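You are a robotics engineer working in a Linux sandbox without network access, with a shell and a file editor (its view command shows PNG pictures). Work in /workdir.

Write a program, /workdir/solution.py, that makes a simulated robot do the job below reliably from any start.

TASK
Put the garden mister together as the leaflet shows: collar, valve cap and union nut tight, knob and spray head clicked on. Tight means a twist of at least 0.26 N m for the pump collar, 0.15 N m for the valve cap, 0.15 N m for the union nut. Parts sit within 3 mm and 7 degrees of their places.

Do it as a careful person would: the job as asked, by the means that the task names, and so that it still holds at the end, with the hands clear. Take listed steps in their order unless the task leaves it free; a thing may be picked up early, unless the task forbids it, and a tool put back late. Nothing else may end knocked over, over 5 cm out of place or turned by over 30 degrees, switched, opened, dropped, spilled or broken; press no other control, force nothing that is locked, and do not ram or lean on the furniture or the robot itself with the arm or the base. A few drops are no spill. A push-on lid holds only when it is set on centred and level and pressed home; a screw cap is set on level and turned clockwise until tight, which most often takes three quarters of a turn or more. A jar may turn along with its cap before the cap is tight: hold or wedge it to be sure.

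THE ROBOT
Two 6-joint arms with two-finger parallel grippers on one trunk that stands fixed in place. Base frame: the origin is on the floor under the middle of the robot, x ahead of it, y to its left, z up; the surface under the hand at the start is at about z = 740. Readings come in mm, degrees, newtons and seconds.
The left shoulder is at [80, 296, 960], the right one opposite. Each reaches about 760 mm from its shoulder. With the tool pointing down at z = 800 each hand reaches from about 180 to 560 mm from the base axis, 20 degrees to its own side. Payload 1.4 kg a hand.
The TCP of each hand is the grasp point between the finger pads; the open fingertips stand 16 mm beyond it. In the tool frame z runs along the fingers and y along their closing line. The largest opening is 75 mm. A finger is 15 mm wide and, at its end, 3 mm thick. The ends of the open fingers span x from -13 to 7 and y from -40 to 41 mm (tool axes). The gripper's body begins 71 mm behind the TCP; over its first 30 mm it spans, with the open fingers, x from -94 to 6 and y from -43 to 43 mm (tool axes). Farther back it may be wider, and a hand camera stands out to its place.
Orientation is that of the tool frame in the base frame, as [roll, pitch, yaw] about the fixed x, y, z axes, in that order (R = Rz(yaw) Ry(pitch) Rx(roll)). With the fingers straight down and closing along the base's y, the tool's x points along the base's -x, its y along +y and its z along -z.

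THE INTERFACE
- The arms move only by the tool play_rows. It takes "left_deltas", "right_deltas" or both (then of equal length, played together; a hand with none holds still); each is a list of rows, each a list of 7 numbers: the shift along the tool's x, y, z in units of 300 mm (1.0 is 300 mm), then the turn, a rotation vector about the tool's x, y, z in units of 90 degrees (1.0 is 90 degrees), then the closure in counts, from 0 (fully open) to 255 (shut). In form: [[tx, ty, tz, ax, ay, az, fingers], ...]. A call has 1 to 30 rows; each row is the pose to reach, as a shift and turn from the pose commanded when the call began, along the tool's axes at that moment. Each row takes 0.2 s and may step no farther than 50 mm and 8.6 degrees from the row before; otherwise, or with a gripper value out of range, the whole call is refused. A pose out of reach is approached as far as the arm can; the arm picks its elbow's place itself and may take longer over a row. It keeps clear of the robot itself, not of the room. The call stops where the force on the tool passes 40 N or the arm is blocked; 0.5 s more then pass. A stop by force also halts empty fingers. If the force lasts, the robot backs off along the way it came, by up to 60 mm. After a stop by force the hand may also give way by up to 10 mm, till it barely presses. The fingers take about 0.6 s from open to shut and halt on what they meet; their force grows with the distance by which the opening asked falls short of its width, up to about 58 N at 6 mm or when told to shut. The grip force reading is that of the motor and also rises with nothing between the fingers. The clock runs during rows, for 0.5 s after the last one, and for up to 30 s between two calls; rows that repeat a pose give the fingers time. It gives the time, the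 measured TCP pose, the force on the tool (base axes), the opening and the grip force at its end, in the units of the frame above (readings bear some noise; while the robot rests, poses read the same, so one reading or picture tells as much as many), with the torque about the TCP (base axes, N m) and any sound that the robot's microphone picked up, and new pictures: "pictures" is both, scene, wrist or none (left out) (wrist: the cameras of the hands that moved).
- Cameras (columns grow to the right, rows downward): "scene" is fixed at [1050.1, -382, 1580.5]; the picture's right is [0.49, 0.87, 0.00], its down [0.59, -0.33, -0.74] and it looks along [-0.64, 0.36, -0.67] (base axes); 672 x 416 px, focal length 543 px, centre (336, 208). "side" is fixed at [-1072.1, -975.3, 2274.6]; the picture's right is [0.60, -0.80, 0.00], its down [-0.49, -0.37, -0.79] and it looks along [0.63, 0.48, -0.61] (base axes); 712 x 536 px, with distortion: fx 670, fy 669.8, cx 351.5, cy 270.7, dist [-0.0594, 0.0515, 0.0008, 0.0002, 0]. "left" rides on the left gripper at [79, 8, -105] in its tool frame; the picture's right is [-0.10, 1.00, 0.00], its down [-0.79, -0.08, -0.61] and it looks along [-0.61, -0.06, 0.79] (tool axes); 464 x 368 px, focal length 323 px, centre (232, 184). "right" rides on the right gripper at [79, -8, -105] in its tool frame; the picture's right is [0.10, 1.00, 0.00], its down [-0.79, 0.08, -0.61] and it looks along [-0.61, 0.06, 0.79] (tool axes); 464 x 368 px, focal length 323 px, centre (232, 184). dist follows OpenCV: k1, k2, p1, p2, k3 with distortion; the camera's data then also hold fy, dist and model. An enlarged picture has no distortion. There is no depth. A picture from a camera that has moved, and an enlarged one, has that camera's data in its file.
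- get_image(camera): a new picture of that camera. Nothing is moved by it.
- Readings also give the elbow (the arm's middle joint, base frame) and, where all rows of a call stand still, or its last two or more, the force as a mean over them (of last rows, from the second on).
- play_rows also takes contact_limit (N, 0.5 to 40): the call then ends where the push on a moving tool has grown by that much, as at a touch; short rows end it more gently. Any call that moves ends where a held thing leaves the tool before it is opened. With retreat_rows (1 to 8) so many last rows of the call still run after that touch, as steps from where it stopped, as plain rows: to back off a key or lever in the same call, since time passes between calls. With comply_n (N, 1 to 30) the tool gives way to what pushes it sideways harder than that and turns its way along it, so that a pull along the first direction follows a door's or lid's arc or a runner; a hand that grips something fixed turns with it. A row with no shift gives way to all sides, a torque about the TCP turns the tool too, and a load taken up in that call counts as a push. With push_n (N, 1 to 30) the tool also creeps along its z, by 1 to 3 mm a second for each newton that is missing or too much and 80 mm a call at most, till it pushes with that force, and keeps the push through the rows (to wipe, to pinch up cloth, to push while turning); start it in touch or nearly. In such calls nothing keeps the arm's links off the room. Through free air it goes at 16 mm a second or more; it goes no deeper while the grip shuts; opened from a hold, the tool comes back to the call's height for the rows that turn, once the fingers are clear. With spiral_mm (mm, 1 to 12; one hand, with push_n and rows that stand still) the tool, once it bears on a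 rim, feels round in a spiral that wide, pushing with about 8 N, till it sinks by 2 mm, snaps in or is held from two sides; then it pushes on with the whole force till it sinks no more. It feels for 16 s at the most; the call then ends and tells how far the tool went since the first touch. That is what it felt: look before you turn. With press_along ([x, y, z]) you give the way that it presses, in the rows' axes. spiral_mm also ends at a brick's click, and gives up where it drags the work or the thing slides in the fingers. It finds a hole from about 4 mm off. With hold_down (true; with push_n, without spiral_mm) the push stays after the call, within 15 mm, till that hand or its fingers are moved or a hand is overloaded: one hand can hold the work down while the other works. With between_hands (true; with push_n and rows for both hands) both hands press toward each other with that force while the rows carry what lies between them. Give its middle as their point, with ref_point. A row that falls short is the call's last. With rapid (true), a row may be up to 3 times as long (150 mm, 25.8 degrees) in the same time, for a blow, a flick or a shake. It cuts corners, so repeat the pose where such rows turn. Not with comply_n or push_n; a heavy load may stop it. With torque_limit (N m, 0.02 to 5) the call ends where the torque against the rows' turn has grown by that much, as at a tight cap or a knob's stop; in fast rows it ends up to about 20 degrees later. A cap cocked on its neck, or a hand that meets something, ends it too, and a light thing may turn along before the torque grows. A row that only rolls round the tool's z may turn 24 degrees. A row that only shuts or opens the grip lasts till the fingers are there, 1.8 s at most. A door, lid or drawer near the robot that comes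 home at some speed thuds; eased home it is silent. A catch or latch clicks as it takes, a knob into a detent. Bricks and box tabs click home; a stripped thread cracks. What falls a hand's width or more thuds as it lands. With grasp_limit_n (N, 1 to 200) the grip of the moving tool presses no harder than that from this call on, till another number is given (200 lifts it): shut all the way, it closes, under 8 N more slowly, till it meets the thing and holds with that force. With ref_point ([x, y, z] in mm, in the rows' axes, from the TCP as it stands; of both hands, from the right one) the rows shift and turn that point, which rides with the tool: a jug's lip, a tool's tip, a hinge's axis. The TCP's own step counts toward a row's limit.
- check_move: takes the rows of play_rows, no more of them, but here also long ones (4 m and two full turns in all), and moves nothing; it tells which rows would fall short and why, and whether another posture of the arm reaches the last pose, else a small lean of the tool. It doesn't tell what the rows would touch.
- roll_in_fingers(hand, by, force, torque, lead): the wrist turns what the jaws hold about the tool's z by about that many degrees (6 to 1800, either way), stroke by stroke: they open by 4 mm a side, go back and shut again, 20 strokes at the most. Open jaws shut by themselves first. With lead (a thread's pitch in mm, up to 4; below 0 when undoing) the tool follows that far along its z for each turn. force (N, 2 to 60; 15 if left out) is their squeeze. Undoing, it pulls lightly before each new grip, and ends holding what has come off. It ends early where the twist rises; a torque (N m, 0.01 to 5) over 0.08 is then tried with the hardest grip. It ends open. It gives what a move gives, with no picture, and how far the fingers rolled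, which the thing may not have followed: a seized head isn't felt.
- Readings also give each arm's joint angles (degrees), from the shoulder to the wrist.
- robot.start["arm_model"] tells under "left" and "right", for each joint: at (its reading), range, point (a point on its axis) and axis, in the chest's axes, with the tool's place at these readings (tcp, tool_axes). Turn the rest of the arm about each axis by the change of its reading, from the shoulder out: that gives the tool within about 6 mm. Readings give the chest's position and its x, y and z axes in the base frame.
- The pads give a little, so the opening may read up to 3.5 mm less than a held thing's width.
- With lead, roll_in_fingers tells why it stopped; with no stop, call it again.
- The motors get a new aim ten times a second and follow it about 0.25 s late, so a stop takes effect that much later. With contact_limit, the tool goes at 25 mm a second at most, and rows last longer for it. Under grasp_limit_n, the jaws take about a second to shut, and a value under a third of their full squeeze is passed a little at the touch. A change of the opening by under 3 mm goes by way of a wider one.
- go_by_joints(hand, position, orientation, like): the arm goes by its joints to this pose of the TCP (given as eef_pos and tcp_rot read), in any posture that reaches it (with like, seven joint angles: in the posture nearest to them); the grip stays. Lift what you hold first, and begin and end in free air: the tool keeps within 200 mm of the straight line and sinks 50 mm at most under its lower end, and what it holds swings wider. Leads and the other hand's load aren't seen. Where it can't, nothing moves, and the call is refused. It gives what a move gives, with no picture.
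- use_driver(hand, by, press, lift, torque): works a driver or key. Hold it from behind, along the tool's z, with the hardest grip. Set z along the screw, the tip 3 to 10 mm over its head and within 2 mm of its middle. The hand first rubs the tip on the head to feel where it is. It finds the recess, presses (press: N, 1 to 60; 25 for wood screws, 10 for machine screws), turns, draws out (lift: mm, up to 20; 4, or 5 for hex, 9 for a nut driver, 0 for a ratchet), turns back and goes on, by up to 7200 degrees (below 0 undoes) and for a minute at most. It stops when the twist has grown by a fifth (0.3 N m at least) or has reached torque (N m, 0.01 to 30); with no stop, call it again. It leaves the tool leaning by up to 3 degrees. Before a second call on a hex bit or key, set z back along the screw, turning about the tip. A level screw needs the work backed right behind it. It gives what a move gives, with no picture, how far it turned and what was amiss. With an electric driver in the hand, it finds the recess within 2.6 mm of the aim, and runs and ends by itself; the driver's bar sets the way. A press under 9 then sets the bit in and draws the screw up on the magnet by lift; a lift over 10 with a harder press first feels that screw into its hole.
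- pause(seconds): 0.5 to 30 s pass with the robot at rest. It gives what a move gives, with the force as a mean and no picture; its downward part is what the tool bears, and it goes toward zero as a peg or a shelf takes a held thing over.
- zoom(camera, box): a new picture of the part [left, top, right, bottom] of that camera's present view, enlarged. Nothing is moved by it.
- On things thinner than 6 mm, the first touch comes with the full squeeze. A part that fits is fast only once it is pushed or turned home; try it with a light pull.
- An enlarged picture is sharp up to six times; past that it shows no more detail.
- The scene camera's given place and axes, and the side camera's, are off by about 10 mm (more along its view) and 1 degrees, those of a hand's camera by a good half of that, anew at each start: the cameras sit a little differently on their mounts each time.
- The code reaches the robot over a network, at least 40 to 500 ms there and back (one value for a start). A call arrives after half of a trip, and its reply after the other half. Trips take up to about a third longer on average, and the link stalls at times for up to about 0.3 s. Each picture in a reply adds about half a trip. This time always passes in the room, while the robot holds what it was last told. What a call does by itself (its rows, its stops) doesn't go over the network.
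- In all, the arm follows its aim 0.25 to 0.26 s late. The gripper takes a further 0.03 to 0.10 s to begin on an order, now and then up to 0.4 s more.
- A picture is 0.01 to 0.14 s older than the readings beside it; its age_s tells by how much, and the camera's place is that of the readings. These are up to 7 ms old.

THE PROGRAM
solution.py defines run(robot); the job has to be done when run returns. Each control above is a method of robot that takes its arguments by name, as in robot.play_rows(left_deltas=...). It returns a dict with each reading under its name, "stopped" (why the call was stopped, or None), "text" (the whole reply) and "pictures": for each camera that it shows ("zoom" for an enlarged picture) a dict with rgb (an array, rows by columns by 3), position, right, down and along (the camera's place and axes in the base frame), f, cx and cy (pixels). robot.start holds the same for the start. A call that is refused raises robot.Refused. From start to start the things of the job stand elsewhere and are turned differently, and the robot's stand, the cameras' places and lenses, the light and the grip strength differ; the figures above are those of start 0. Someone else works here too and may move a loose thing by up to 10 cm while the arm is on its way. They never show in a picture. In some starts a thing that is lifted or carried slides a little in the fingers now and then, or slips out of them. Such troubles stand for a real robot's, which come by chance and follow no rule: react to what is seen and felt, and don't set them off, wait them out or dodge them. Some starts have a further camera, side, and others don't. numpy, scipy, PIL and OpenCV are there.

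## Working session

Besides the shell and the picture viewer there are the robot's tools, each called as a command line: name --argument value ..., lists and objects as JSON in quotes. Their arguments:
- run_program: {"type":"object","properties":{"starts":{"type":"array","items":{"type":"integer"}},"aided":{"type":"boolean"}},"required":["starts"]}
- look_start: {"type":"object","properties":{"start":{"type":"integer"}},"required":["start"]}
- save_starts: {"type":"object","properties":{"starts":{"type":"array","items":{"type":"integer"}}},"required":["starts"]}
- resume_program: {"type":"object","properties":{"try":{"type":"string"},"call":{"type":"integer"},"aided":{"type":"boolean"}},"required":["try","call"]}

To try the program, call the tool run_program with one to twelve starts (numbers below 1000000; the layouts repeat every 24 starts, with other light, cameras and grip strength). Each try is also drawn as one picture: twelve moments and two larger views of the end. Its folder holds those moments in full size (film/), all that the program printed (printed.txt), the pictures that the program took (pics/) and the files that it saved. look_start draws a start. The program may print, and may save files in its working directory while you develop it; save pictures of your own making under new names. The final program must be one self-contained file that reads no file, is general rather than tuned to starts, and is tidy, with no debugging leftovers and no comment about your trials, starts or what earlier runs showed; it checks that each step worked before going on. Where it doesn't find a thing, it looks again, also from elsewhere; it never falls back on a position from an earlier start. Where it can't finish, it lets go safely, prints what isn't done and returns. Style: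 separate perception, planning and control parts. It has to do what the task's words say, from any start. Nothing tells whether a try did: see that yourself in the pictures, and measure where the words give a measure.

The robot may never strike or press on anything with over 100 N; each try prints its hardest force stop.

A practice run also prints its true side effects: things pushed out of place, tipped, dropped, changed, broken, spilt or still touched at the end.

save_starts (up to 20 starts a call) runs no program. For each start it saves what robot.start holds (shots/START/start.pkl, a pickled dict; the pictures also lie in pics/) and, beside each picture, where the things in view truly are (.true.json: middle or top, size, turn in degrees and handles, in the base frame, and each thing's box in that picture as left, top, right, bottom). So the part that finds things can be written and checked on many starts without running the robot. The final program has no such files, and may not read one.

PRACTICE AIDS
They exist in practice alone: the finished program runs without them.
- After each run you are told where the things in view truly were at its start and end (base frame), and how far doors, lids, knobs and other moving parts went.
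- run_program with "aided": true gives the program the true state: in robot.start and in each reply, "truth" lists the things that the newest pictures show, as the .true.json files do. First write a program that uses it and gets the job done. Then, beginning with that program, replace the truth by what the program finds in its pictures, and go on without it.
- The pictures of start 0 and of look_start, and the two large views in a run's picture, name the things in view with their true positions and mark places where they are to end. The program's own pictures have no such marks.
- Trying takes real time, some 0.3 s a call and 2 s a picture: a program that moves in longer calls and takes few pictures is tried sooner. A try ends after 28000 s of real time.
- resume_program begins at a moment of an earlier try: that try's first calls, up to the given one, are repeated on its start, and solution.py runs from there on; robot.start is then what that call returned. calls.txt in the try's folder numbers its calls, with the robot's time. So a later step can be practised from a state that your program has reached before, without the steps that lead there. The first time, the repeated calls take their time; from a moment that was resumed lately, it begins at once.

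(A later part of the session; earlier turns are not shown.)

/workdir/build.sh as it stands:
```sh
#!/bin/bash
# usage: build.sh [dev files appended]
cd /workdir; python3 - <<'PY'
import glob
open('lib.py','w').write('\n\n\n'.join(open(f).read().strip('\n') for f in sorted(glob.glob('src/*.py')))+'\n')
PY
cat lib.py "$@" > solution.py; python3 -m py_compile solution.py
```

```bash
cd /workdir; cat src/l_look.py src/n_screw.py; sed -n 90,178p src/h_grasp.py; cat tmp/t45.py
```

```text
# ======================================================================================
# Control: moving about and looking for things
# ======================================================================================

# Stances (azimuth, reach, height, turn, tilt) from which the two hand cameras cover the table between them.
SURVEY = ((30, 200, 960, -30), (30, 260, 1000, -55), (15, 380, 960, -30), (0, 440, 1000, -30), (0, 320, 960, -55),
          (0, 380, 960, 80), (15, 440, 1000, 0))
FURTHER_VIEWS = ((-15, 440, 960, -55), (45, 320, 1000, -80), (0, 200, 1000, 30), (15, 160, 980, 0, -10), (0, 440, 1000, 0),
                 (-30, 330, 1000, -20), (-30, 200, 980, 30, -10), (0, 210, 950, -60), (35, 330, 960, 20))


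class Mover:
    """Takes the arms from place to place along planned routes."""

    def __init__(self, link, scene):
        self.link, self.scene = link, scene
        self.loads = dict.fromkeys(HANDS)
        self.on_tank = None  # the hand that holds the tank

    def cloud(self, hand, joints=None):
        """Points all over an arm and what it holds."""
        arm, load, joints = self.scene.arms[hand], self.loads[hand], self.link.joints(hand) if joints is None else joints
        held = [apply(arm.tool(joints) @ load.grip, load.kind.cloud[::4])] if load else []
        return np.concatenate([arm_cloud(arm, joints, self.link.opening(hand))] + held)

    def room(self, hand, without=()):
        return Room(self.scene, without, self.cloud(other(hand)))

    def travel(self, hand, goal):
        """Goes to joint angles; the other arm makes way if it has to."""
        if abs(goal - self.link.joints(hand)).max() < 0.7 * DEG:
            return
        load = self.loads[hand] and load_corners(self.loads[hand].kind, self.loads[hand].grip)
        solids = Solids(hand, max(self.link.opening(hand), self.link.wanted_opening(hand)), load)
        if not self.loads[other(hand)] and self.on_tank != other(hand) and np.any(goal != parked(hand)):
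            way = np.linspace(self.link.joints(hand), goal, 8)
            if (self.room(hand).clearance(solids, way) < Room(self.scene).clearance(solids, way)).any():
                self.park(other(hand))
        start = self.link.joints(hand)
        route = plan_route(self.room(hand), solids, start, goal, load is not None)
        if not self.link.swing({hand: route}):
            if self.link.crowded:
                self.turn_back(hand, np.array([start, *route]))
            raise Trouble(f"the {hand} arm was stopped on its way")
        self.link.aims[hand] = self.link.joints(hand)

    def turn_back(self, hand, stops):
        """Returns from somewhere on a route to its start."""
        away = np.linalg.norm(stops - self.link.joints(hand), axis=1)
        leg = (away[:-1] + away[1:] - np.linalg.norm(np.diff(stops, axis=0), axis=1)).argmin()
        self.link.swing({hand: stops[leg::-1]})

    def park(self, hand):
        self.travel(hand, parked(hand))

    def grips(self, hand, width):
        """Whether the shut fingers have something of that width between them."""
        return max(width - 5, 1.5) < self.link.opening(hand) < width + 3

    def let_go(self, hand, opening):
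        self.link.let_up(hand)
        self.link.grip(hand, min(opening, FULL_OPENING))
        self.loads[hand] = None

    def withdraw(self, hand):
        self.link.slide(hand, backed(self.link.aim(hand)))

    def lift(self, hand, height):
        self.link.let_up(hand)
        return self.link.slide(hand, shifted(self.link.aim(hand), height * UP), step=10)


class Observer:
    """Looks for the parts and keeps the scene up to date."""

    def __init__(self, link, scene, mover):
        self.link, self.scene, self.mover = link, scene, mover
        self.finders = []   # of the pictures of the last look around
        self.followed = []  # hints of fallen parts that were believed; they may be why a search has to be repeated

    def survey(self):
        link, scene, finders = self.link, self.scene, self.finders
        for place in SURVEY:
            if not link.swing({hand: [scene.arms[hand].joints(stance(hand, *place))] for hand in HANDS}):
                raise Trouble("an arm was stopped while looking around")
            for hand in HANDS:
                picture = link.view(hand).picture
                if place is SURVEY[0]:
                    views = [View(p, hand, None, link.given_mount[hand]) for p in (picture, link.first_pictures[hand])]
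                    scene.arms[hand].mount = fit_mount(views, link.opening(hand))
                    link.set_opening(hand, 3)
                finders.append(Finder(link.as_view(hand, picture)))
        hints = [hint for finder in finders for hint in hints_in(finder, KINDS)]
        calibrate(scene, finders, hints)
        missing = self.confirm(unexplained(hints, Body([(LEAFLET, pose())], scene.leaflet)), KINDS)
        for kind in missing:
            scene.forget(kind)
        scene.solve()
        missing = self.search(missing)
        if TANK in missing:
            raise Trouble("the tank is nowhere to be seen")
        self.search(missing, fallen=True)
        if TUBE in scene.loose:
            scene.socket_tray = min(scene.trays, key=lambda T: distance(T, scene.loose[TUBE].pose)[0])

    def inspect(self, hand, kind, T, prior, port=None):
        """A good sighting of a part near T in an enlarged picture, or None."""
        points = kind.cloud[kind.cloud[:, 2] > TANK_TOP + 1] if kind is TANK else kind.cloud
        view = self.link.closeup(hand, apply(T, points), 4 + 2 * np.sqrt(prior[0, 0]))
        screens = [k.body(U) for k, U in self.scene.poses().items() if k is not kind and (k is TANK or k in self.scene.fitted)]
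        screens += [Body(TRAY_RIM, tray) for tray in self.scene.trays]
        seen = view and sight(view, Body(self.scene.mister().pieces, T) if kind is TANK and self.scene.fitted else kind.body(T),
                              prior, [] if kind is TANK else screens)
        return seen if convincing(seen, kind, port) else None

    def inspect_leaning(self, hand, kind, T):
        """The same for a part that may lean. With that much freedom, only a very good fit counts."""
        seen = self.inspect(hand, kind, T, leaning_prior(kind, T)) if kind not in (TANK, SPRING) else None
        return seen if seen and seen.quality > 0.56 * kind.clarity and seen.weak_side > 0.3 else None

    def locate(self, hand, kind, T):
        """The pose of a loose part that should be at T, as this hand's camera has it. If it is not there, it counts as lost."""
        for doubt in (3.5, 9):
            prior = resting_prior(kind, T, doubt)
            if seen := self.inspect(hand, kind, T, prior):
                found = fuse(T, prior, [seen])[0]
                if distance(T, found)[0] < 12:
                    self.scene.note(kind, seen)
                return levelled(found, T, kind.centre) if stands(T) else found
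        if seen := self.inspect_leaning(hand, kind, T):
            return seen.pose
        self.scene.lose(kind, T[:3, 3] if T[2, 2] > 0.95 else self.scene.lost_at)
        raise Trouble(f"the {kind.name} is not where it was")

    def check_load(self, hand):
        """Measures how a held part lies in the fingers, in which it may have slid."""
        load, tool = self.mover.loads[hand], self.link.tool(hand)
        T, found = tool @ load.grip, []
        view = self.link.closeup(hand, apply(T, load.kind.cloud), 10)
        lever = carry(apply(tool, PINCH), T[:3, 3]) @ np.kron(np.eye(2), tool[:3, :3])
        for doubts, handicap in ((GRIP_DOUBT, 0), (SLIDE_DOUBT, 0.08)):
            prior = lever @ np.diag(np.square(doubts)) @ lever.T
            seen = view and sight(view, load.kind.body(T), prior)
            if convincing(seen, load.kind):
                found.append((seen.quality - handicap, fuse(T, prior, [seen])[0], handicap > 0))
        _, T, slid = max(found, key=lambda f: f[0], default=(0, T, True))
        load.grip, load.slid = invert(tool) @ T, load.slid or slid
        return load

    def face(self, hand, port):
        """Brings a free hand's camera to where it sees the ports, one above all. Returns whether there is such a place."""
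        scene = self.scene
        rings = [apply(scene.tank, scene.top_ring(*top)) for top in [*product([port, *PORTS], [175]), (port,)]]
        if not self.mover.loads[other(hand)]:
            self.mover.park(other(hand))
        joints = plan_viewpoint(self.mover.room(hand), hand, apply(scene.tank, [port / 2, 0, 140]), rings, [scene.mister()])
        if joints is not None:
            self.link.set_opening(hand, 3)
            self.mover.travel(hand, joints)
        return joints is not None

    def find_tank(self):
        for hand in HANDS:
            if not self.mover.loads[hand] and self.face(hand, NECK) and self.follow_tank(hand) is not None:
                return
        self.search([TANK], self.scene.tank[:3, 3])

    def follow_tank(self, hand, port=None):
        """Finds the mister, ever farther from its last place. Returns its pose as this hand's camera has it, or None.

        For work at a port, it will do at last if that alone shows where it was.
        """
        close = spread(4, 0.4 * DEG, 1.5, 3 * DEG)
        for prior in (close, spread(8, 0.4 * DEG, 1.5, 10 * DEG), spread(35, 0.4 * DEG, 1.5, 5 * DEG)):
            if seen := self.inspect(hand, TANK, self.scene.tank, prior):
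                T = fuse(self.scene.tank, prior, [seen])[0]
                if prior is not close and (closer := self.inspect(hand, TANK, T, close)):
                    T = fuse(T, close, [closer])[0]
                elif prior is not close and seen.quality < 0.5:
                    continue
                self.scene.place(TANK, pose([*apply(T, 135 * UP)[:2], TABLE_Z], T[:3, :3]))
                return T
        seen = port is not None and self.inspect(hand, TANK, self.scene.tank, close, port)
        return fuse(self.scene.tank, close, [seen])[0] if seen else None

    def spring_is_around_pin(self, hand, tank):
        """Whether the red pin shows above the spring and is hidden lower down."""
        points = apply(tank, [VALVE, 0, 0] + np.outer(np.r_[133:138:0.25, 147:150:0.15], UP))
        view = self.link.closeup(hand, points, 12)
        if not view or not view.shows(points).all():
            return True
        x, y = view.project(points).round().astype(int).T
        low, high = np.array_split(colour_maps(view)[COLOURS.index("red"), y, x], 2)
        return low.mean() < 0.85 and high.mean() > 0.6

    def find_on_mister(self, hand, step, above_seat):
        """The pose on the tank of a part that should be about so far above its seat, or None if it does not show there."""
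        tank = self.follow_tank(hand, step.port)
        if tank is None:
            return None
        kind, T, prior = step.kind, tank @ step.place(above_seat), spread(0.9, 0.7 * DEG, 3, 6 * DEG if step.kind.marks else 1e-3)
        if kind is SPRING and not self.spring_is_around_pin(hand, tank):
            T, prior = tank @ step.place(11), spread(4, 3 * DEG, 2, 1e-3)
        rest = Body(self.scene.mister(without=kind).pieces, tank)
        points = apply(T, kind.cloud)
        view = self.link.closeup(hand, points[points[:, 2] > TABLE_Z + TANK_TOP + 10], 8)
        for prior, least in [(prior, 0.39)] + [(leaning_prior(kind, T), 0.56 * kind.clarity)] * (kind is not SPRING):
            seen = view and sight(view, kind.body(T), prior, [rest])
            if seen and seen.quality > least:
                return invert(tank) @ fuse(T, prior, [seen])[0]
        return None

    def seats(self, hand, step, above_seat):
        """Yields the poses in which a part shows on the mister: to a hand from where it is, then from new places."""
        for looker, from_here in ((hand, True), (other(hand), False), (hand, False)):
            if from_here or self.face(looker, step.port):
                seat = self.find_on_mister(looker, step, above_seat)
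                if seat is not None:
                    yield seat

    def examine(self, hint):
        """The best sighting in a close look at a hint, which may have the part the wrong way round.

        The spray head only counts with its nozzle in view, as nothing else tells how it is turned.
        """
        kind, lies, found = hint.kind, abs(hint.pose[2, 2]) < 0.95, []
        for turn in (0, np.pi) if kind.marks or lies else (0,):
            T = turned(hint.pose, turn * UP, hint.middle)
            for T in possible_turns(T) if lies and kind.marks else [T]:
                prior = picture_prior(hint.view, kind, T, 1 * DEG) if stands(T) else resting_prior(kind, T, 4)
                seen = self.inspect(hint.view.hand, kind, T, prior)
                found += [seen] if seen and seen.share > 0.5 and (stands(T) or seen.weak_side > 0.24) else []
        if not found and stands(hint.pose) and hint.score > 0.42:
            found = filter(None, [self.inspect_leaning(hint.view.hand, kind, hint.pose)])
        found = [seen for seen in found if kind is not HEAD or len(nozzle_matches(seen)) > 45]
        best = max(found, key=lambda seen: seen.quality, default=None)
        return self.right_way_round(best) if best and kind is TANK else best

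    def right_way_round(self, seen):
        """The tank's ports look much alike from either end, so the handle has a say in which sighting is right."""
        T = turned(seen.pose, np.pi * UP, seen.pose[:3, 3])
        against = sum(finder.handle_score(T) - finder.handle_score(seen.pose) for finder in self.finders)
        reverse = self.inspect(seen.view.hand, TANK, T, picture_prior(seen.view, TANK, T, 0.4 * DEG))
        return reverse if 0.2 * against > seen.quality - (reverse.quality if reverse else 0.3) else seen

    def confirm(self, hints, kinds):
        """Takes a close look at the likeliest hints and places the parts that bear it. Returns the other kinds."""
        scene, tries = self.scene, dict.fromkeys(kinds, 0)

        def still_open(hints):
            """Those not explained by a part whose place is known. What is on a lost tank is lost with it."""
            for kind, T in scene.poses().items():
                hints = hints if kind in tries or TANK in tries and kind in scene.fitted else left_open(hints, kind, T)
            return hints

        hints = still_open(hints)
        while hints := [hint for hint in hints if tries.get(hint.kind, 9) < 4 and hint.score > 0.33]:
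            best = likeliest(hints, 15)
            kind, rivals = best.kind, [hint for hint in hints if hint.rivals(best)]
            self.mover.travel(best.view.hand, best.view.joints)
            seen = max(filter(None, map(self.examine, rivals)), key=lambda seen: seen.quality, default=None)
            hints = [hint for hint in hints if hint not in rivals]
            tries[kind] += 1
            if seen and still_open([Hint(kind, seen.quality, seen.view, seen.pose)]):
                shift, turn = distance(scene.loose[kind].pose, seen.pose) if kind in scene.loose else (np.inf, 0)
< truncated lines 266-315 >
... twists it took beyond what the joints' friction reads as."""

    def __init__(self, step, above_seat):
        self.step, self.to_go = step, above_seat / step.pitch
        self.idle, self.twists, self.wary = [0.05], [0.0], 0

    def note(self, angle, reading, stopped):
        self.to_go -= angle
        self.twists.append(reading - np.percentile(self.idle, 70))
        self.wary = 4 if stopped else self.wary - 1
        if self.to_go > THREAD_DOUBT and self.twists[-1] < 0.15:
            self.idle.append(reading)

    @property
    def resistance(self):
        return self.twists[-1] if self.twists[-1] > 0.08 else 0.0

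    @property
    def tight(self):
        """With half as much again as is needed, or with a little more for a long while."""
        needed, twists = self.step.twist, self.twists
        return (twists[-1] > 1.5 * needed + 0.04 and (twists[-2] > 0.08 or twists[-1] > 1.5 * needed + 0.2)
                or min(twists[-10:]) > needed + 0.04)

    @property
    def next_turn(self):
        if self.resistance:
            return 2.5 * DEG
        return 10 * DEG if self.wary > 0 else np.clip(self.to_go - THREAD_DOUBT, 10 * DEG, 65 * DEG)


class Screwer(Skill):
    """One hand holds the tank; the other turns a part down its thread, stroke by stroke."""

    def __init__(self, observer):
        super().__init__(observer)
        self.failures = []  # holdings with which the work could not be finished

    def locate_tank(self, hand, port):
        tank = self.observer.follow_tank(hand, port)
        if tank is None:
            raise Trouble("the tank does not show where it was")
        return tank

    def take_hold(self, holding):
        link, hand = self.link, holding.hand
        if holding.grips:
            link.reach(hand, self.scene.tank @ holding.tool, step=7)
            link.grip(hand, 0, grasp_limit_n=SCREWING_SQUEEZE)
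        else:
            tool = self.locate_tank(hand, VALVE if holding.tool[0, 3] > 0 else OUTLET) @ holding.tool
            link.reach(hand, shifted(tool, 6 * UP), step=10)
            free = link.force(hand)[2]
            for depth in range(1, 12, 2):
                if not link.slide(hand, shifted(tool, -depth * UP), step=2) or link.force(hand)[2] > free + 2.5:
                    break
        self.keep_hold(holding)

    def keep_hold(self, holding):
        """Checks the hold on the tank. Pinning fingers press anew if a stop has ended their push."""
        link, hand = self.link, holding.hand
        if holding.grips:
            if not self.mover.grips(hand, HANDLE_WIDTH):
                raise Trouble("the fingers do not hold the handle")
        elif link.force(hand)[2] < 0.5 * PINNING_FORCE:
            link.relax(hand)
            if not link.press(hand, PINNING_FORCE):
                raise Trouble("the hand finds no hold on the tank")

    def give_up_hold(self, stroke, back_to):
        """Pinning fingers may have slid under a rim, so they go outwards first."""
        link, holding, hand = self.link, stroke.holding, stroke.holding.hand
        self.mover.let_go(hand, holding.opening)
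        way = self.scene.arms[hand].joints(blend(link.aim(hand), back_to, [0.3, 0.6, 1]))
        if self.mover.room(hand, [TANK]).clearance(solids_of(hand, holding.opening), way).min() < 4:
            self.mover.park(stroke.hand)
        if not holding.grips:
            link.slide(hand, shifted(link.aim(hand), 5 * np.sign(holding.tool[1, 3]) * self.scene.tank[:3, 1] + 3 * UP))
        link.slide(hand, back_to, step=10)

    def turn(self, thread, stroke):
        """Turns the gripped part clockwise through a stroke. Returns how far it turned.

        Once the part resists, the two hands push sideways against each other to keep the tank from turning along.
        """
        link, hand, helper, start = self.link, stroke.hand, stroke.holding.hand, self.link.tool(stroke.hand)
        centre = apply(start, PINCH)
        lever = (apply(link.tool(helper), PINCH) - centre) * [1, 1, 0]
        done, brace = 0.0, np.zeros(3)
        while (left := stroke.first_yaw - stroke.last_yaw - done) > 2 * DEG and not thread.tight:
            self.keep_hold(stroke.holding)
            angle = min(thread.next_turn, left)
            more = 900 * thread.resistance * np.cross(UP, lever) / (lever @ lever) - brace
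            push = link.pushes[hand] if thread.resistance else link.push_for(hand, SCREWING_FORCE)
            pushes = {hand: push - more, helper: link.pushes[helper] + more}
            whole = link.circle(hand, centre, -angle, thread.step.pitch * angle, pushes,
                                torque_limit=0.25 if angle > 11 * DEG else 2.0)
            before, done = done, -wrap(bearing(link.tool(hand)[:3, 1]) - bearing(start[:3, 1]))
            thread.note(done - before, link.twist(hand, centre), bool(link.reply["stopped"]))
            brace = (brace + more) * whole
            if not whole and not link.reply["stopped"]:
                break
        if brace.any():
            link.play({hand: np.linspace(link.aims[hand], link.joints(hand), 4), helper: np.tile(link.aims[helper], (4, 1))},
                      {hand: np.zeros(3), helper: link.pushes[helper] - brace})
        return done

    def run_down(self, step, stroke):
        """Grips, turns and lets go till the part is tight."""
        link, scene, kind, hand = self.link, self.scene, step.kind, stroke.hand
        thread, opening = Thread(step, scene.fitted[kind][2, 3] - step.seat), min(step.width + 12, FULL_OPENING)

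        def tool_at(tank):
            return grasp_poses(apply(tank, scene.fitted[kind][:3, 3]), step.low, stroke.first_yaw, stroke.tilt)

        tank = scene.tank
        link.set_opening(hand, opening)
        self.mover.travel(hand, scene.arms[hand].joints(backed(tool_at(tank))))
        try:
            while not thread.tight:
                if thread.to_go < -2 * np.pi:
                    raise Trouble(f"the {kind.name} does not get tight")
                tool = tool_at(self.locate_tank(hand, step.port))
                if distance(tank, scene.tank)[1] > 25 * DEG:
                    raise Trouble(f"the tank turns along with the {kind.name}")
                link.reach(hand, tool, step=12)
                link.grip(hand, 0, grasp_limit_n=SCREWING_SQUEEZE)
                if not self.mover.grips(hand, step.width):
                    raise Trouble(f"the fingers did not close on the {kind.name}")
                angle = self.turn(thread, stroke)
                scene.fitted[kind] = step.place(0 if thread.tight else max(thread.to_go * step.pitch, 0))
                if angle < 5 * DEG and not thread.resistance:
                    raise Trouble(f"the arm does not get round the {kind.name}")
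                if not thread.tight:
                    self.mover.let_go(hand, opening)
                    link.circle(hand, apply(link.aim(hand), PINCH), angle)
        finally:
            self.mover.let_go(hand, opening)
            self.mover.withdraw(hand)

    def screw(self, step):
        """Returns the hand that did the turning, which still faces the part."""
        stroke = plan_stroke(self.scene, step, self.failures)
        if not stroke:
            raise Trouble(f"no hand can turn the {step.kind.name}")
        helper, off_tank = stroke.holding.hand, stroke.holding.way(self.scene.tank)[-1]
        self.mover.park(stroke.hand)
        self.link.set_opening(helper, stroke.holding.opening)
        self.mover.travel(helper, self.scene.arms[helper].joints(off_tank))
        self.mover.on_tank = helper
        try:
            self.take_hold(stroke.holding)
            self.run_down(step, stroke)
        except Trouble:
            self.failures.append(stroke.holding)
            raise
        finally:
            self.mover.on_tank = None
            self.give_up_hold(stroke, off_tank)
        return stroke.hand

    Fingers on the top hold well on that side of a port which turns towards them; elsewhere they have only friction.
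    """
    for middle in (-80, -55, -30, 0, 30, 55, 80):
        R = hand_rotation((middle + np.arange(-10, 11, 5)[:, None]) * DEG, np.arange(35, 81, 5) * DEG).reshape(-1, 3, 3)
        yield pose(HANDLE_BAR - 7 * R[:, :, 2], R), True, -(middle / 80) ** 2
    for port, across in product({VALVE, OUTLET} - {step.port}, (-27, 27)):
        spot = np.array([1.06 * port, across, TANK_TOP])
        tools = np.concatenate([grasp_poses(spot, 0, YAWS[::2], tilt) for tilt in TILTS[2:]])
        yield tools, False, -0.6 if across * port < 0 else -1.0 if step.port else -6.0


def clears_trunk(arm, tool, force):
    """Whether the aim with which a tool presses down is clear of the robot's body, as the robot demands."""
    aim = forward(arm.hand, bent(arm.hand, arm.joints(tool), -force * UP))
    return solids_of(arm.hand, 0).gap(apply(invert(aim), TRUNK)) > 8


def plan_holdings(scene, step, hand, failures):
    """From each group of choices, the holding that leaves most room for the other arm and is unlike those that failed."""
    arm, room, port = scene.arms[hand], Room(scene), apply(scene.tank, step.place()[:3, 3])
    others_way = np.linspace(port + 60 * UP, (port + arm_base(other(hand))) / 2 + 220 * UP, 6)
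    for choices, grips, score in holding_choices(step):
        tools = scene.tank @ choices
        points = np.concatenate([apply(tools, solids_of(hand, 0).corners[32:]), skeleton(hand, arm.joints(tools))[:, 1:]], 1)
        roominess = -np.log(np.mean(np.linalg.norm(points[:, :, None] - others_way, axis=-1) ** -6.0, (1, 2))) / 6
        likeness = sum(((abs(twist_between(failed.tool, choices)) < [40] * 3 + [13 * DEG] * 3).all(1)
                        for failed in failures if failed.hand == hand), np.zeros(len(choices)))
        scores = roominess + 0.2 * np.arcsin(-tools[:, 2, 2]) - likeness
        scores[~can_press(arm, tools, 0 if grips else PINNING_FORCE)] = -np.inf
        for i in np.argsort(-scores)[:np.isfinite(scores).sum()]:
            holding = Holding(hand, choices[i], grips, score - likeness[i])
            if (grips or clears_trunk(arm, tools[i], PINNING_FORCE)) and np.isfinite(
                    ease(room, solids_of(hand, holding.opening), holding.way(scene.tank)[None], 4)):
                yield holding
                break


def plan_stroke(scene, step, failures):
    """The best sweep with which to screw a part down, or None."""
    options = []
    for hand in HANDS:
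        arm, solids = scene.arms[hand], solids_of(hand, min(step.width + 12, FULL_OPENING))
        for holding in plan_holdings(scene, step, other(hand), failures):
            helper = scene.arms[holding.hand]
            helper_cloud = arm_cloud(helper, helper.joints(scene.tank @ holding.tool), holding.grips * HANDLE_WIDTH)
            room = Room(scene, [step.kind], helper_cloud, 4)
            for tilt in TILTS:
                at_best = holding.score - tilt / (40 * DEG)
                if options and max(stroke.score for stroke in options) > at_best:
                    break
                tools = grasp_poses(apply(scene.tank, step.place()[:3, 3]), step.low, YAWS, tilt)
                scores = ease(room, solids, np.stack([tools, backed(tools, 20), backed(tools)], 1), 3)
                scores[~can_press(arm, tools, SCREWING_FORCE)] = -np.inf
                for i in np.flatnonzero(np.isfinite(scores)):
                    for j in range(max(i - 24, 0), i - 3):
                        score = at_best + 0.5 * scores[j:i + 1].min() - 120 * DEG / (YAWS[i] - YAWS[j]) + 1
                        options += [Stroke(hand, tilt, YAWS[i], YAWS[j], holding, score)] * bool(np.isfinite(score))
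    return max(options, key=lambda stroke: stroke.score, default=None)


def plan_viewpoint(room, hand, spot, features, screens, other_eye=None):
    """Joint angles from which a hand's camera sees the features near a spot well, and across the other camera's view."""
    arm = room.arms[hand]
    yaw, tilt, right, down, reach = (a.ravel() for a in np.meshgrid(
        YAWS[::2], np.arange(0, 60, 12) * DEG, (-0.45, 0, 0.45), (-0.38, -0.22), (210, 260, 320, 400)))
    R = hand_rotation(yaw, tilt)
    rays = np.einsum("nij,nj->ni", R @ arm.mount[:3, :3], unit(np.stack([right, down, np.ones_like(right)], -1)))
    eyes = spot - reach[:, None] * rays
    tools = pose(eyes - R @ arm.mount[:3, 3], R)
    information = (np.eye(3) - rays[:, None] * rays[..., None]) / (reach[:, None, None] + 200) ** 2 + 1e-7 * np.eye(3)
    if other_eye is not None:
        information += (np.eye(3) - np.outer(*[unit(spot - other_eye)] * 2)) / 350 ** 2
    scores = -np.log(np.trace(invert(information), axis1=1, axis2=2)) / 2 - 1.5 * (np.arcsin(-rays[:, 2]) - 33 * DEG) ** 2
    scores[arm.slack(tools) < 6 * DEG] = -np.inf
    for points in features:
        local = (points - eyes[:, None]) @ (R @ arm.mount[:3, :3])
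        aside, down = abs(local[..., 0] / local[..., 2]), local[..., 1] / local[..., 2]
        in_picture = (aside < 0.66) & (abs(down) < 0.52) & (down < aside - 0.06)  # and not behind the fingers
        scores += 1.2 * np.log(0.02 + 0.98 * in_picture.mean(1)) / len(features)
    solids, best = solids_of(hand, 3), (-np.inf, None)
    for i in np.argsort(-scores):
        if scores[i] <= best[0]:
            break
        hidden = [np.mean([body.blocks(eyes[i], points) for body in screens], 0).astype(bool).mean() for points in features]
        score = scores[i] + 1.2 * np.log(1.02 - np.array(hidden)).mean() - 0.03
        if score > best[0] and room.clearance(solids, arm.joints(tools[i]))[0] > 15:
            best = score, arm.joints(tools[i])
    return best[1]
from ck import *
import lib
new=SPRING.shape; old=Lathe((4.65, 0), (5.95, 0), (5.95, 19.3), (4.65, 19.3), (4.65, 0))
def images(d):
    fs=sorted([f for f in glob.glob(d+'/pics/*_left.png')+glob.glob(d+'/pics/*_right.png')],key=lambda f:int(os.path.basename(f).split('_')[0]))
    for f in fs:
        if os.path.basename(f).startswith('000'): continue
        j=json.load(open(f[:-3]+'json')); j['rgb']=np.array(Image.open(f).convert('RGB')); yield f,j,('left' if '_left' in f else 'right')
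def mkview(L,p,h,op=3):
    J=inverse(h,camera_pose(p)@invert(L.given_mount[h])); T=L.arms[h].tool(J); return View(p,h,J,T@L.arms[h].mount,[hand_body(h,op,T)])
if __name__=='__main__':
  for d in sorted(glob.glob('/workdir/runs/03[56]_*')):
    job=load(d+'/ck_survey.pkl'); T=job.scene.loose[SPRING].pose; F=[Finder(mkview(job.link,p,h)) for _,(f,p,h) in zip(range(14),images(d))]
    out=[]
    for sh in (old,new):
        SPRING.shape=sh; template.cache_clear(); H=[x for f in F for x in hints_in(f,[SPRING])]
        near=[np.linalg.norm((x.middle-T[:3,3])[:2])<18 for x in H]
        out.append((np.round(sorted([x.score for x,n in zip(H,near) if n])[::-1][:3],2).tolist(),np.round(sorted([x.score for x,n in zip(H,near) if not n])[::-1][:3],2).tolist()))
    print(d[14:],*out,flush=True)
```

```bash
cd /workdir; cat src/m_skills.py src/p_job.py; grep -n "def twist_between" -A14 src/a_geometry.py
```

```text
# ======================================================================================
# Control: taking a part and fitting it
# ======================================================================================

RAKING_FORCE = 2.5
NUDGES = [np.zeros(3)] * 3 + list(1.1 * heading(np.arange(6) * 2 * np.pi / 3 + np.arange(6) // 3 * np.pi / 3))


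class Skill:
    def __init__(self, observer):
        self.observer, self.link, self.scene, self.mover = observer, observer.link, observer.scene, observer.mover


class Insertion(Skill):
    """Lowers a held part into its place. Its own hand's camera and the free hand's watch it from two sides."""

    def __init__(self, observer, step, hand, rot):
        super().__init__(observer)
        self.step, self.kind, self.hand, self.rot = step, step.kind, hand, rot
        self.lookers, self.alignment, self.clicks = [hand], None, self.link.clicks
        self.top = stack_top(self.scene, step)

    @property
    def clicked(self):
        return self.step.clicks and self.link.clicks > self.clicks

    @property
    def part(self):
        return self.alignment.part(self.link.tool(self.hand))

    @property
    def doubt(self):
        return self.alignment.doubt(self.link.tool(self.hand))

    @property
    def protrusion(self):
        """How far the part's foot is below the fingertips."""
        tool = self.link.tool(self.hand)
        return solids_of(self.hand, 0).fingertips(tool) - (tool @ self.alignment.grip)[2, 3]

    def above(self, height):
        """The part's pose with its foot at that height over the port."""
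        return pose(apply(self.scene.tank, [self.step.port, 0, height]), self.rot)

    def watch(self, gate):
        """Brings the free hand's camera to where it sees the part meet a gate, across the last camera's view."""
        link, scene, kind, helper, load = self.link, self.scene, self.kind, other(self.hand), self.mover.loads[self.hand]
        tools = [self.above(height) @ invert(load.grip) for height in (gate + 8, self.top + 25, self.step.seat)]
        held = kind.body(self.above(gate + 8))
        features = [apply(scene.tank, scene.top_ring(self.step.port, gate + 1)),
                    apply(held.pose, kind.cloud[kind.cloud[:, 2] < 12][::3])]
        features += [apply(held.pose, kind.cloud[kind.cloud[:, 0] > 20])] if kind.marks else []
        other_arm = np.concatenate([self.mover.cloud(self.hand, q)
                                    for q in scene.arms[self.hand].joints(np.array(tools + [backed(tools[2])]))])
        last = self.lookers[-1]
        eye = ((tools[0] if last == self.hand else link.tool(last)) @ scene.arms[last].mount)[:3, 3]
        joints = plan_viewpoint(Room(scene, (), other_arm), helper, self.above(gate)[:3, 3], features,
                                [scene.mister(), held, hand_body(self.hand, load.width, tools[0])], eye)
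        if joints is not None:
            link.set_opening(helper, 3)
            self.mover.travel(helper, joints)
            self.lookers = [self.hand, helper]

    def views(self, height):
        """Views of where the part's foot meets the mister, at about that height, or else of the whole of both."""
        kind, alignment = self.kind, self.alignment
        if height is None:
            points = np.concatenate([apply(self.scene.tank, TANK.cloud[TANK.cloud[:, 2] > TANK_TOP + 1]),
                                     apply(self.part, kind.cloud)])
        else:
            ring = np.append(alignment.spot[:2], height - 5) + max(kind.radius, 12) * heading(np.arange(8) * np.pi / 4)
            points = np.concatenate([ring, ring - 16 * UP, apply(self.part, kind.cloud[kind.cloud[:, 2] < 28])])
        return list(filter(None, [self.link.closeup(hand, apply(alignment.seen_by(hand), points), 6) for hand in self.lookers]))

    def look(self, height=None, other_guesses=()):
        """Brings the alignment up to date. If a camera misses the part, that may have slid in the fingers."""
        views, mister, tool = self.views(height), self.scene.mister(), self.link.tool(self.hand)
        found, self.alignment = max(((guess.take_in(height, views, mister, tool), guess)
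                                     for guess in (self.alignment, *other_guesses)), key=lambda f: f[0][:, 1].sum())
        if (found[:, 1] < 0).any():
            looser = copy(self.alignment)
            looser.loosen(1, 1, 3.5)
            again = looser.take_in(height, views, mister, tool)
            found, self.alignment = (again, looser) if again.sum() > found.sum() + 1.2 else (found, self.alignment)
        if not (found > 0).any(0).all():
            raise Trouble(f"the {self.kind.name} and the tank do not show as expected")

    def first_look(self):
        """A part that is not round may have turned as it was gripped, so several turns are tried."""
        load, spot = self.observer.check_load(self.hand), self.above(self.step.gates[0])[:3, 3]
        self.alignment, *others = [Alignment(self.hand, spot, self.kind, load.grip @ pose(rot=about(2, spin * DEG)), load.slid)
                                   for spin in ((0, -7, 7, -14, 14) if self.kind.marks else (0,))]
        self.look(None, others)

    def hover(self, gate, nudge):
        """Brings the part over a gate, as the cameras see it, and the higher the less sure they are."""
        link, hand = self.link, self.hand
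        goal = shifted(self.above(gate + np.clip(3 + 2.5 * self.doubt, 5, 14)), nudge)
        for _ in range(4):
            link.reach(hand, self.alignment.tool_for(goal), step=8)
            self.look(goal[2, 3])
            shift, turn = distance(self.part, goal)
            if shift < 1.2 and turn < 1.5 * DEG:
                break
        link.reach(hand, self.alignment.tool_for(goal), tolerance=0.7)

    def sink(self, height):
        """Lowers the part's foot to a height. Returns by how much it falls short."""
        link, hand, way = self.link, self.hand, self.part[2, 3] - TABLE_Z - height
        link.slide(hand, shifted(link.aim(hand), -way * UP), step=3 if way < 20 else 5, contact_limit=9)
        if link.crowded:
            raise Trouble("the watching arm is in the way")
        return self.part[2, 3] - TABLE_Z - height + 0.3 * max(link.force(hand)[2] - 1.5, 0)

    def enter(self, gate, height):
        """Takes the foot through a gate. A second viewpoint helps where the first leaves doubt or has misled."""
        for attempt, nudge in enumerate(NUDGES):
            self.hover(gate, nudge)
            if attempt == 2 or attempt < 2 and self.doubt > 0.9:
                self.watch(gate)
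                self.alignment.loosen(0.05, 1, 0)
                self.look()
                self.hover(gate, nudge)
            if self.sink(height) < 3 or self.clicked:
                return
            self.link.slide(self.hand, self.alignment.tool_for(self.above(gate + 6)), step=5)
            self.alignment.loosen(0.05, 0.05, 0.6)
        raise Trouble(f"the {self.kind.name} does not go in")

    def run(self):
        step, link, hand = self.step, self.link, self.hand
        self.mover.travel(hand, self.scene.arms[hand].joints(self.above(self.top + 25) @ invert(self.mover.loads[hand].grip)))
        self.watch(step.gates[0])
        self.first_look()
        if self.top > step.gates[0] + 1:
            link.reach(hand, self.alignment.tool_for(self.above(self.top + 8)), step=8, corrections=0)
        end = step.seat + step.rest + step.drop - 1
        if step.drop:
            end = max(end, step.gates[-1] + 1.5 - self.protrusion)
        for gate in step.gates:
            self.enter(gate, max(gate - 5, end))
        short = self.sink(end) if step.gates[-1] - 5 > end and not self.clicked else 0
        tank = self.alignment.seen_by(hand) @ self.scene.tank
        if short > 12:
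            raise Trouble(f"the {self.kind.name} is stuck on its way in")
        if short > 3 and self.kind is SPRING and not self.observer.spring_is_around_pin(hand, tank):
            raise Trouble("the valve spring has missed the pin")
        for force in (8, 14, 20) if step.clicks else ():
            if not self.clicked:
                link.press(hand, force)


class Fitter(Skill):
    """Each skill ends with the hands in free air, also when it gives up."""

    def approach(self, kind, hand, hold):
        """Brings the tool to a pose given in a loose part's axes, with a last look on the way. Returns the part's pose."""
        link, T = self.link, self.scene.loose[kind].pose
        self.mover.travel(hand, self.scene.arms[hand].joints(backed(T @ hold)))
        try:
            T = self.observer.locate(hand, kind, T)
            link.reach(hand, backed(T @ hold, 25), corrections=0)
            if not self.observer.inspect(hand, kind, T, resting_prior(kind, T, 1.4)):
                link.reach(hand, backed(T @ hold), corrections=0)
                T = self.observer.locate(hand, kind, T)
                link.reach(hand, backed(T @ hold, 25), corrections=0)
            link.reach(hand, backed(T @ hold, 4), step=7)
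        except Trouble:
            link.slide(hand, backed(T @ hold))
            raise
        link.slide(hand, T @ hold, step=2)
        return T

    def pick(self, step, taking):
        link, scene, kind, hand = self.link, self.scene, step.kind, taking.hand
        link.set_opening(hand, taking.opening)
        T = self.approach(kind, hand, taking.tool)
        link.grip(hand, 0, grasp_limit_n=step.squeeze)
        if not self.mover.grips(hand, taking.width):
            self.mover.let_go(hand, taking.opening)
            self.mover.withdraw(hand)
            raise Trouble(f"the fingers did not close on the {kind.name}")
        grip = invert(link.tool(hand)) @ T
        grip[1, 3] -= apply(grip @ taking.tool, PINCH)[1]
        self.mover.loads[hand] = Load(kind, grip, taking.width, taking.final)
        del scene.loose[kind]
        if not self.mover.lift(hand, lifting_height(scene, step, T)):
            raise Trouble(f"the {kind.name} did not come up")
        scene.solve()

    def rake(self, kind, raking):
        link, scene, hand, T = self.link, self.scene, raking.hand, self.scene.loose[kind].pose
        link.set_opening(hand, 0)
        T = self.approach(kind, hand, invert(T) @ shifted(T @ raking.tool, 12 * UP))
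        tool = T @ raking.tool
        link.slide(hand, tool, step=4)
        link.stay(hand, 4, push=-RAKING_FORCE * UP)
        link.slide(hand, shifted(tool, raking.pull), step=4)
        self.mover.lift(hand, 20)
        self.mover.withdraw(hand)
        scene.lose(kind, T[:3, 3] + raking.pull)

    def put_down(self, hand, T):
        """Lets the held part go at T. Unless it stands there, it has to be looked for anew."""
        link, scene, load = self.link, self.scene, self.mover.loads[hand]
        self.mover.travel(hand, scene.arms[hand].joints(shifted(T, 30 * UP) @ invert(load.grip)))
        tool = T @ invert(self.observer.check_load(hand).grip)
        link.reach(hand, shifted(tool, 6 * UP), step=8)
        link.slide(hand, shifted(link.aim(hand), -9 * UP), step=2, contact_limit=6)
        self.mover.let_go(hand, load.width + 12)
        self.mover.withdraw(hand)
        scene.lose(load.kind, T[:3, 3])
        if tilt_of(T) < 12 * DEG:
            upright = levelled(T, pose(), np.zeros(3))
            scene.place(load.kind, shifted(upright, (scene.floor(T[:3, 3]) - T[2, 3]) * UP))
            self.observer.locate(hand, load.kind, scene.loose[load.kind].pose)
            scene.solve()

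    def fit(self, step, hand, rot):
        """Sets the held part in its place and lets it go. Returns whether it was heard to click."""
        load, insertion = self.mover.loads[hand], Insertion(self.observer, step, hand, rot)
        try:
            insertion.run()
        except Trouble:
            self.mover.lift(hand, max(hovering_height(self.scene, step) - (self.link.tool(hand) @ load.grip)[2, 3], 0))
            raise
        self.mover.let_go(hand, load.width + 9)
        self.mover.withdraw(hand)
        self.scene.fitted[step.kind] = step.place(step.set_on)
        return insertion.clicked


# ======================================================================================
# The job
# ======================================================================================

ATTEMPTS = 11


def sits_well(step, seat, above_seat):
    """Whether a pose on the mister is the right one. It cannot be too low, so that is put down to the picture."""
    off = twist_between(step.place(above_seat), seat)
    return off[2] < 2.5 and np.hypot(*off[:2]) < 3.5 and np.hypot(*off[3:5]) < 4 * DEG and abs(off[5]) < 6 * DEG


class Job:
    """Works through the leaflet. What comes next follows from where the part is: lost, loose, held or on the mister."""

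    def __init__(self, robot):
        self.scene = Scene()
        self.link = Link(robot, self.scene)
        self.mover = Mover(self.link, self.scene)
        self.observer = Observer(self.link, self.scene, self.mover)
        self.fitter, self.screwer = Fitter(self.observer), Screwer(self.observer)
        self.done = []
        self.hand = HANDS[0]  # the one that was last at work
        self.takings = 0      # how often the present part has been taken

    def find(self, step):
        """Looks for a lost part. One that was lost over its port may have dropped into its place."""
        scene, port = self.scene, apply(self.scene.tank, [step.port, 0, 0])
        over_port = scene.lost_at is not None and np.linalg.norm((scene.lost_at - port)[:2]) < 25
        if over_port and next(self.observer.seats(self.hand, step, step.set_on), None) is not None:
            scene.fitted[step.kind] = step.place(step.set_on)
        elif self.observer.search([step.kind], scene.lost_at, fallen=True):
            raise Trouble(f"the {step.kind.name} is nowhere to be seen")

    def take(self, step):
        plan = plan_taking(self.scene, step, choosy=not self.takings)
        if not plan or self.takings > 8:
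            raise Trouble(f"there is no way to bring the {step.kind.name} to the mister")
        self.hand = plan.hand
        if isinstance(plan, Raking):
            self.fitter.rake(step.kind, plan)
        else:
            self.fitter.pick(step, plan)
        self.takings += 1

    def deliver(self, step):
        planner, load = CarryPlanner(self.scene, step), self.observer.check_load(self.hand)
        goal = planner.placing(self.hand, load) if load.final else None
        if goal is None:
            self.put_down(planner)
        elif self.fitter.fit(step, self.hand, goal[:3, :3]):
            self.done.append(step)

    def put_down(self, planner):
        goal = planner.putting_down(self.hand, self.mover.loads[self.hand])
        if goal is None:
            raise Trouble(f"there is no place to put the {planner.kind.name} down")
        self.fitter.put_down(self.hand, goal)

    def check_seat(self, step):
        """Looks at a part on the mister. If it has come off, or sits badly and can be taken again, it counts as loose."""
        scene, kind, seat = self.scene, step.kind, None
        above_seat = scene.fitted[kind][2, 3] - step.seat
        for seat in self.observer.seats(self.hand, step, above_seat):
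            if sits_well(step, seat, above_seat):
                return
        if step.twist and above_seat < step.rest - 0.5:
            if seat is not None and seat[2, 3] > step.seat + above_seat + 2.5:
                scene.fitted[kind] = step.place(min(seat[2, 3] - step.seat, step.rest - 1))
                raise Trouble(f"the {kind.name} has not gone down its thread")
        elif self.takings < 3 and (seat is not None or not self.observer.search([kind], scene.tank[:3, 3], fallen=True)):
            del scene.fitted[kind]
            scene.lost_at = apply(scene.tank, [step.port, 0, 0])
            if seat is not None:
                scene.place(kind, scene.tank @ seat)
            raise Trouble(f"the {kind.name} does not sit in its place")

    def finish(self, step):
        self.check_seat(step)
        if step.twist:
            self.hand = self.screwer.screw(step)
            self.check_seat(step)
        self.done.append(step)

    def advance(self, step):
        if self.mover.loads[self.hand]:
            self.deliver(step)
        elif step.kind in self.scene.fitted:
            self.finish(step)
        elif step.kind in self.scene.loose:
            self.take(step)
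        else:
            self.find(step)

    def recover(self, regrip):
        """Notices a part that has left the fingers, and looks for the tank if that may be to blame."""
        hand, load = self.hand, self.mover.loads[self.hand]
        if load:
            load.final = load.final and not regrip
            self.link.stay(hand, 4)
            if not self.mover.grips(hand, load.width):
                self.scene.lose(load.kind, np.append(apply(self.link.tool(hand) @ load.grip, load.kind.centre)[:2], TABLE_Z))
                self.mover.let_go(hand, load.width + 9)
        if load or self.scene.fitted.keys() - {step.kind for step in self.done}:
            self.observer.find_tank()

    def complete(self, step):
        self.takings, self.scene.lost_at = 0, None
        for attempt in range(ATTEMPTS):
            try:
                if attempt:
                    self.recover(regrip=attempt == ATTEMPTS // 2 + 1)
                while step not in self.done:
                    self.advance(step)
                return
            except (Trouble, self.link.robot.Refused) as trouble:
                print(f"Trouble: {trouble}.")
        raise Trouble(f"the {step.kind.name} could not be fitted")

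    def stand_down(self, step):
        """Puts down what is still held and takes both arms away."""
        if self.mover.loads[self.hand]:
            self.put_down(CarryPlanner(self.scene, step))
        for hand in (self.hand, other(self.hand)):
            self.mover.park(hand)


def run(robot):
    job, step = Job(robot), STEPS[0]
    try:
        job.observer.survey()
        for step in STEPS:
            job.complete(step)
    except (Trouble, robot.Refused) as trouble:
        print(f"Giving up: {trouble}.")
    try:
        job.stand_down(step)
    except (Trouble, robot.Refused) as trouble:
        print(f"The arms could not be cleared away: {trouble}.")
    left = [step.kind.name for step in STEPS if step not in job.done]
    print(f"Not done: {', '.join(left)}." if left else "The mister is put together.")
```

```bash
cd /workdir; grep -n "def twist_between" -A10 src/*.py; grep -n "def top_ring" -A10 src/*.py; grep -n "def left_open" -A14 src/*.py; grep -n "def unexplained" -A14 src/*.py; sed -n 262,303p src/l_look.py; ls runs/044_start43/*.pkl; cat tmp/ck.py; ./build.sh; awk 'length>130' solution.py; python3 -m pyflakes solution.py 2>&1 | head
```

```text
src/d_vision.py:19:def twist_between(A, B):
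src/d_vision.py-20-    return np.concatenate([B[..., :3, 3] - A[..., :3, 3],
src/d_vision.py-21-                           rotation_vector(B[..., :3, :3] @ np.swapaxes(A[..., :3, :3], -1, -2))], -1)
src/d_vision.py-22-
src/d_vision.py-23-
src/d_vision.py-24-def carry(source, goal):
src/d_vision.py-25-    """The matrix that turns a twist about one point into the same motion as a twist about another."""
src/d_vision.py-26-    out = np.eye(6)
src/d_vision.py-27-    out[:3, 3:] = np.cross(np.eye(3), goal - source).T
src/d_vision.py-28-    return out
src/d_vision.py-29-
src/f_scene.py:79:    def top_ring(self, port, below=np.inf):
src/f_scene.py-80-        """Points, in the tank's axes, just around the highest rim at a port."""
src/f_scene.py-81-        shapes = [(kind.shape, seat[2, 3]) for kind, seat in self.fitted.items() if abs(seat[0, 3] - port) < 5]
src/f_scene.py-82-        rims = np.concatenate([shape.profile + [0, height] for shape, height in shapes + [(PORTS[port], 0)]])
src/f_scene.py-83-        rims = rims[rims[:, 1] < below]
src/f_scene.py-84-        top = rims[:, 1].max()
src/f_scene.py-85-        return [port, 0, top + 0.5] + rims[rims[:, 1] > top - 2, 0].max() * heading(np.arange(12) * np.pi / 6)
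src/f_scene.py-86-
src/f_scene.py-87-    def lose(self, kind, near):
src/f_scene.py-88-        self.loose.pop(kind, None)
src/f_scene.py-89-        self.lost_at = near
src/f_scene.py:231:def left_open(hints, kind, T):
src/f_scene.py-232-    """The hints that still count once a part is known to be at T. What seems to lie on the tank may be a part beyond it."""
src/f_scene.py-233-    def mistaken(hint):
src/f_scene.py-234-        beyond = 3 * hint.middle - 2 * hint.view.eye
src/f_scene.py-235-        return kind is not TANK and hint.floor >= TRAY_RIM_Z and kind.body(T).blocks(hint.view.eye, beyond[None])[0]
src/f_scene.py-236-
src/f_scene.py-237-    hints = [hint for hint in hints if hint.kind is not kind and not mistaken(hint)]
src/f_scene.py-238-    return unexplained(hints, kind.body(T), apply(T, kind.cloud))
src/f_scene.py-239-
src/f_scene.py-240-
src/f_scene.py-241-def note_everywhere(scene, kind, finders, radius, doubt):
src/f_scene.py-242-    """Notes a placed part in all pictures that show it."""
src/f_scene.py-243-    for finder in finders:
src/f_scene.py-244-        for score, T in finder.find(kind, scene.loose[kind].state, radius, count=1):
src/f_scene.py-245-            if score > (0.6 if kind is TANK else 0.35 + 0.003 * radius):
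src/f_scene.py:214:def unexplained(hints, body, cloud=np.zeros((0, 3))):
src/f_scene.py-215-    """The hints that neither lie behind a body nor within the footprint of its points."""
src/f_scene.py-216-    return [hint for hint in hints if not body.blocks(hint.view.eye, hint.middle[None])[0]
src/f_scene.py-217-            and (np.linalg.norm((cloud[cloud[:, 2] > hint.floor + 3] - hint.middle)[:, :2], axis=1) > 7).all()]
src/f_scene.py-218-
src/f_scene.py-219-
src/f_scene.py-220-def likeliest(hints, radius):
src/f_scene.py-221-    """The hint that most speaks for. The spring glints like many things, so it comes last."""
src/f_scene.py-222-    middles = np.array([hint.middle for hint in hints])
src/f_scene.py-223-    kinds, views = (np.array([id(getattr(hint, key)) for hint in hints]) for key in ("kind", "view"))
src/f_scene.py-224-    ranges = np.linalg.norm(middles - [hint.view.eye for hint in hints], axis=1)
src/f_scene.py-225-    weights = np.array([max(hint.score - (0.5 if hint.kind is TANK else 0.3), 0.01) ** 2 * (0.05 if hint.kind is SPRING else 1)
src/f_scene.py-226-                        for hint in hints]) * ramp(ranges, 850, 200).clip(0.02)
src/f_scene.py-227-    agree = (np.linalg.norm(middles - middles[:, None], axis=-1) < radius) & (kinds == kinds[:, None])
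src/f_scene.py-228-    return hints[(sum((agree * weights)[:, views == view].max(1) for view in np.unique(views)) + weights).argmax()]
            hints = [hint for hint in hints if hint not in rivals]
            tries[kind] += 1
            if seen and still_open([Hint(kind, seen.quality, seen.view, seen.pose)]):
                shift, turn = distance(scene.loose[kind].pose, seen.pose) if kind in scene.loose else (np.inf, 0)
                if shift > 20 or kind.marks and turn > 20 * DEG:
                    scene.forget(kind)
                    scene.place(kind, seen.pose)
                scene.note(kind, seen)
                self.followed += [] if stands(best.pose) and best.floor < TRAY_RIM_Z else [best]
                hints = left_open(hints, kind, scene.loose[kind].pose)
                del tries[kind]
        return list(tries)

    def search(self, kinds, near=None, fallen=False):
        """Looks for parts from one stance after another, at first only around a place where they may be.

        Returns the kinds that are still missing.
        """
        link, scene, self.finders = self.link, self.scene, []
        stances = [(hand, scene.arms[hand].joints(stance(hand, *place))) for place in FURTHER_VIEWS + SURVEY for hand in HANDS]
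        rounds = [(stances, np.zeros(3), np.inf)]
        if near is not None:
            def off_view(hand, joints):
                local = apply(invert(scene.camera(hand, joints)), near)
                return np.linalg.norm(unit(local) - [0, -0.3, 0.95]) + np.linalg.norm(local) / 600
            stances = sorted(stances + [(hand, link.joints(hand)) for hand in HANDS], key=lambda s: off_view(*s))
            rounds = [(stances[:4], near, 125), (stances, near, np.inf)]
        for stances, *region in rounds:
            for hand, joints in stances:
                if kinds and not self.mover.loads[hand]:
                    link.set_opening(hand, 3)
                    self.mover.travel(hand, joints)
                    finder = Finder(link.view(hand))
                    self.finders.append(finder)
                    hints = hints_in(finder, kinds, *region, scene.tank if fallen else None)
                    hints += mister_hints(finder, scene, *region) if TANK in kinds else []
                    hints = [hint for hint in hints if not any(map(hint.rivals, self.followed))]
                    kinds = self.confirm(unexplained(hints, Body([(LEAFLET, pose())], scene.leaflet)), kinds)
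        scene.solve()
        return kinds


runs/044_start43/ck_barrel.pkl
runs/044_start43/ck_bush.pkl
runs/044_start43/ck_cap.pkl
runs/044_start43/ck_collar.pkl
runs/044_start43/ck_head.pkl
runs/044_start43/ck_knob.pkl
runs/044_start43/ck_nut.pkl
runs/044_start43/ck_pin.pkl
runs/044_start43/ck_pipe.pkl
runs/044_start43/ck_plunger.pkl
runs/044_start43/ck_seal.pkl
runs/044_start43/ck_spring.pkl
runs/044_start43/ck_survey.pkl
runs/044_start43/ck_tube.pkl
import sys,os,json,pickle,io,re,glob,time
sys.path.insert(0,'/workdir')
from lib import *
import lib
from PIL import Image
np.set_printoptions(suppress=True,linewidth=200,precision=1)
class Up(pickle.Unpickler):
    def persistent_load(s,p): return None if p[0]=='robot' else KINDS[p[1]] if p[0]=='kind' else STEPS[p[1]] if p[0]=='step' else getattr(lib,p[1])
def load(path): return Up(open(path,'rb')).load()[1]
def pic(d,n,name='zoom'):
    f=glob.glob(f'{d}/pics/{n:03d}_{name}*.png')[0]; j=json.load(open(f[:-3]+'json')); j['rgb']=np.array(Image.open(f).convert('RGB')); return j
def zoom(d,n):
    calls=[l.split() for l in open(d+'/calls.txt')]; k=[int(c[0]) for c in calls if c[-1]=='zoom'].index(n)
    f=sorted(glob.glob(d+'/pics/*_zoom.png'),key=lambda f:int(os.path.basename(f).split('_')[0]))[k]
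    j=json.load(open(f[:-3]+'json')); j['rgb']=np.array(Image.open(f).convert('RGB')); return j
python3.13: No module named pyflakes
```

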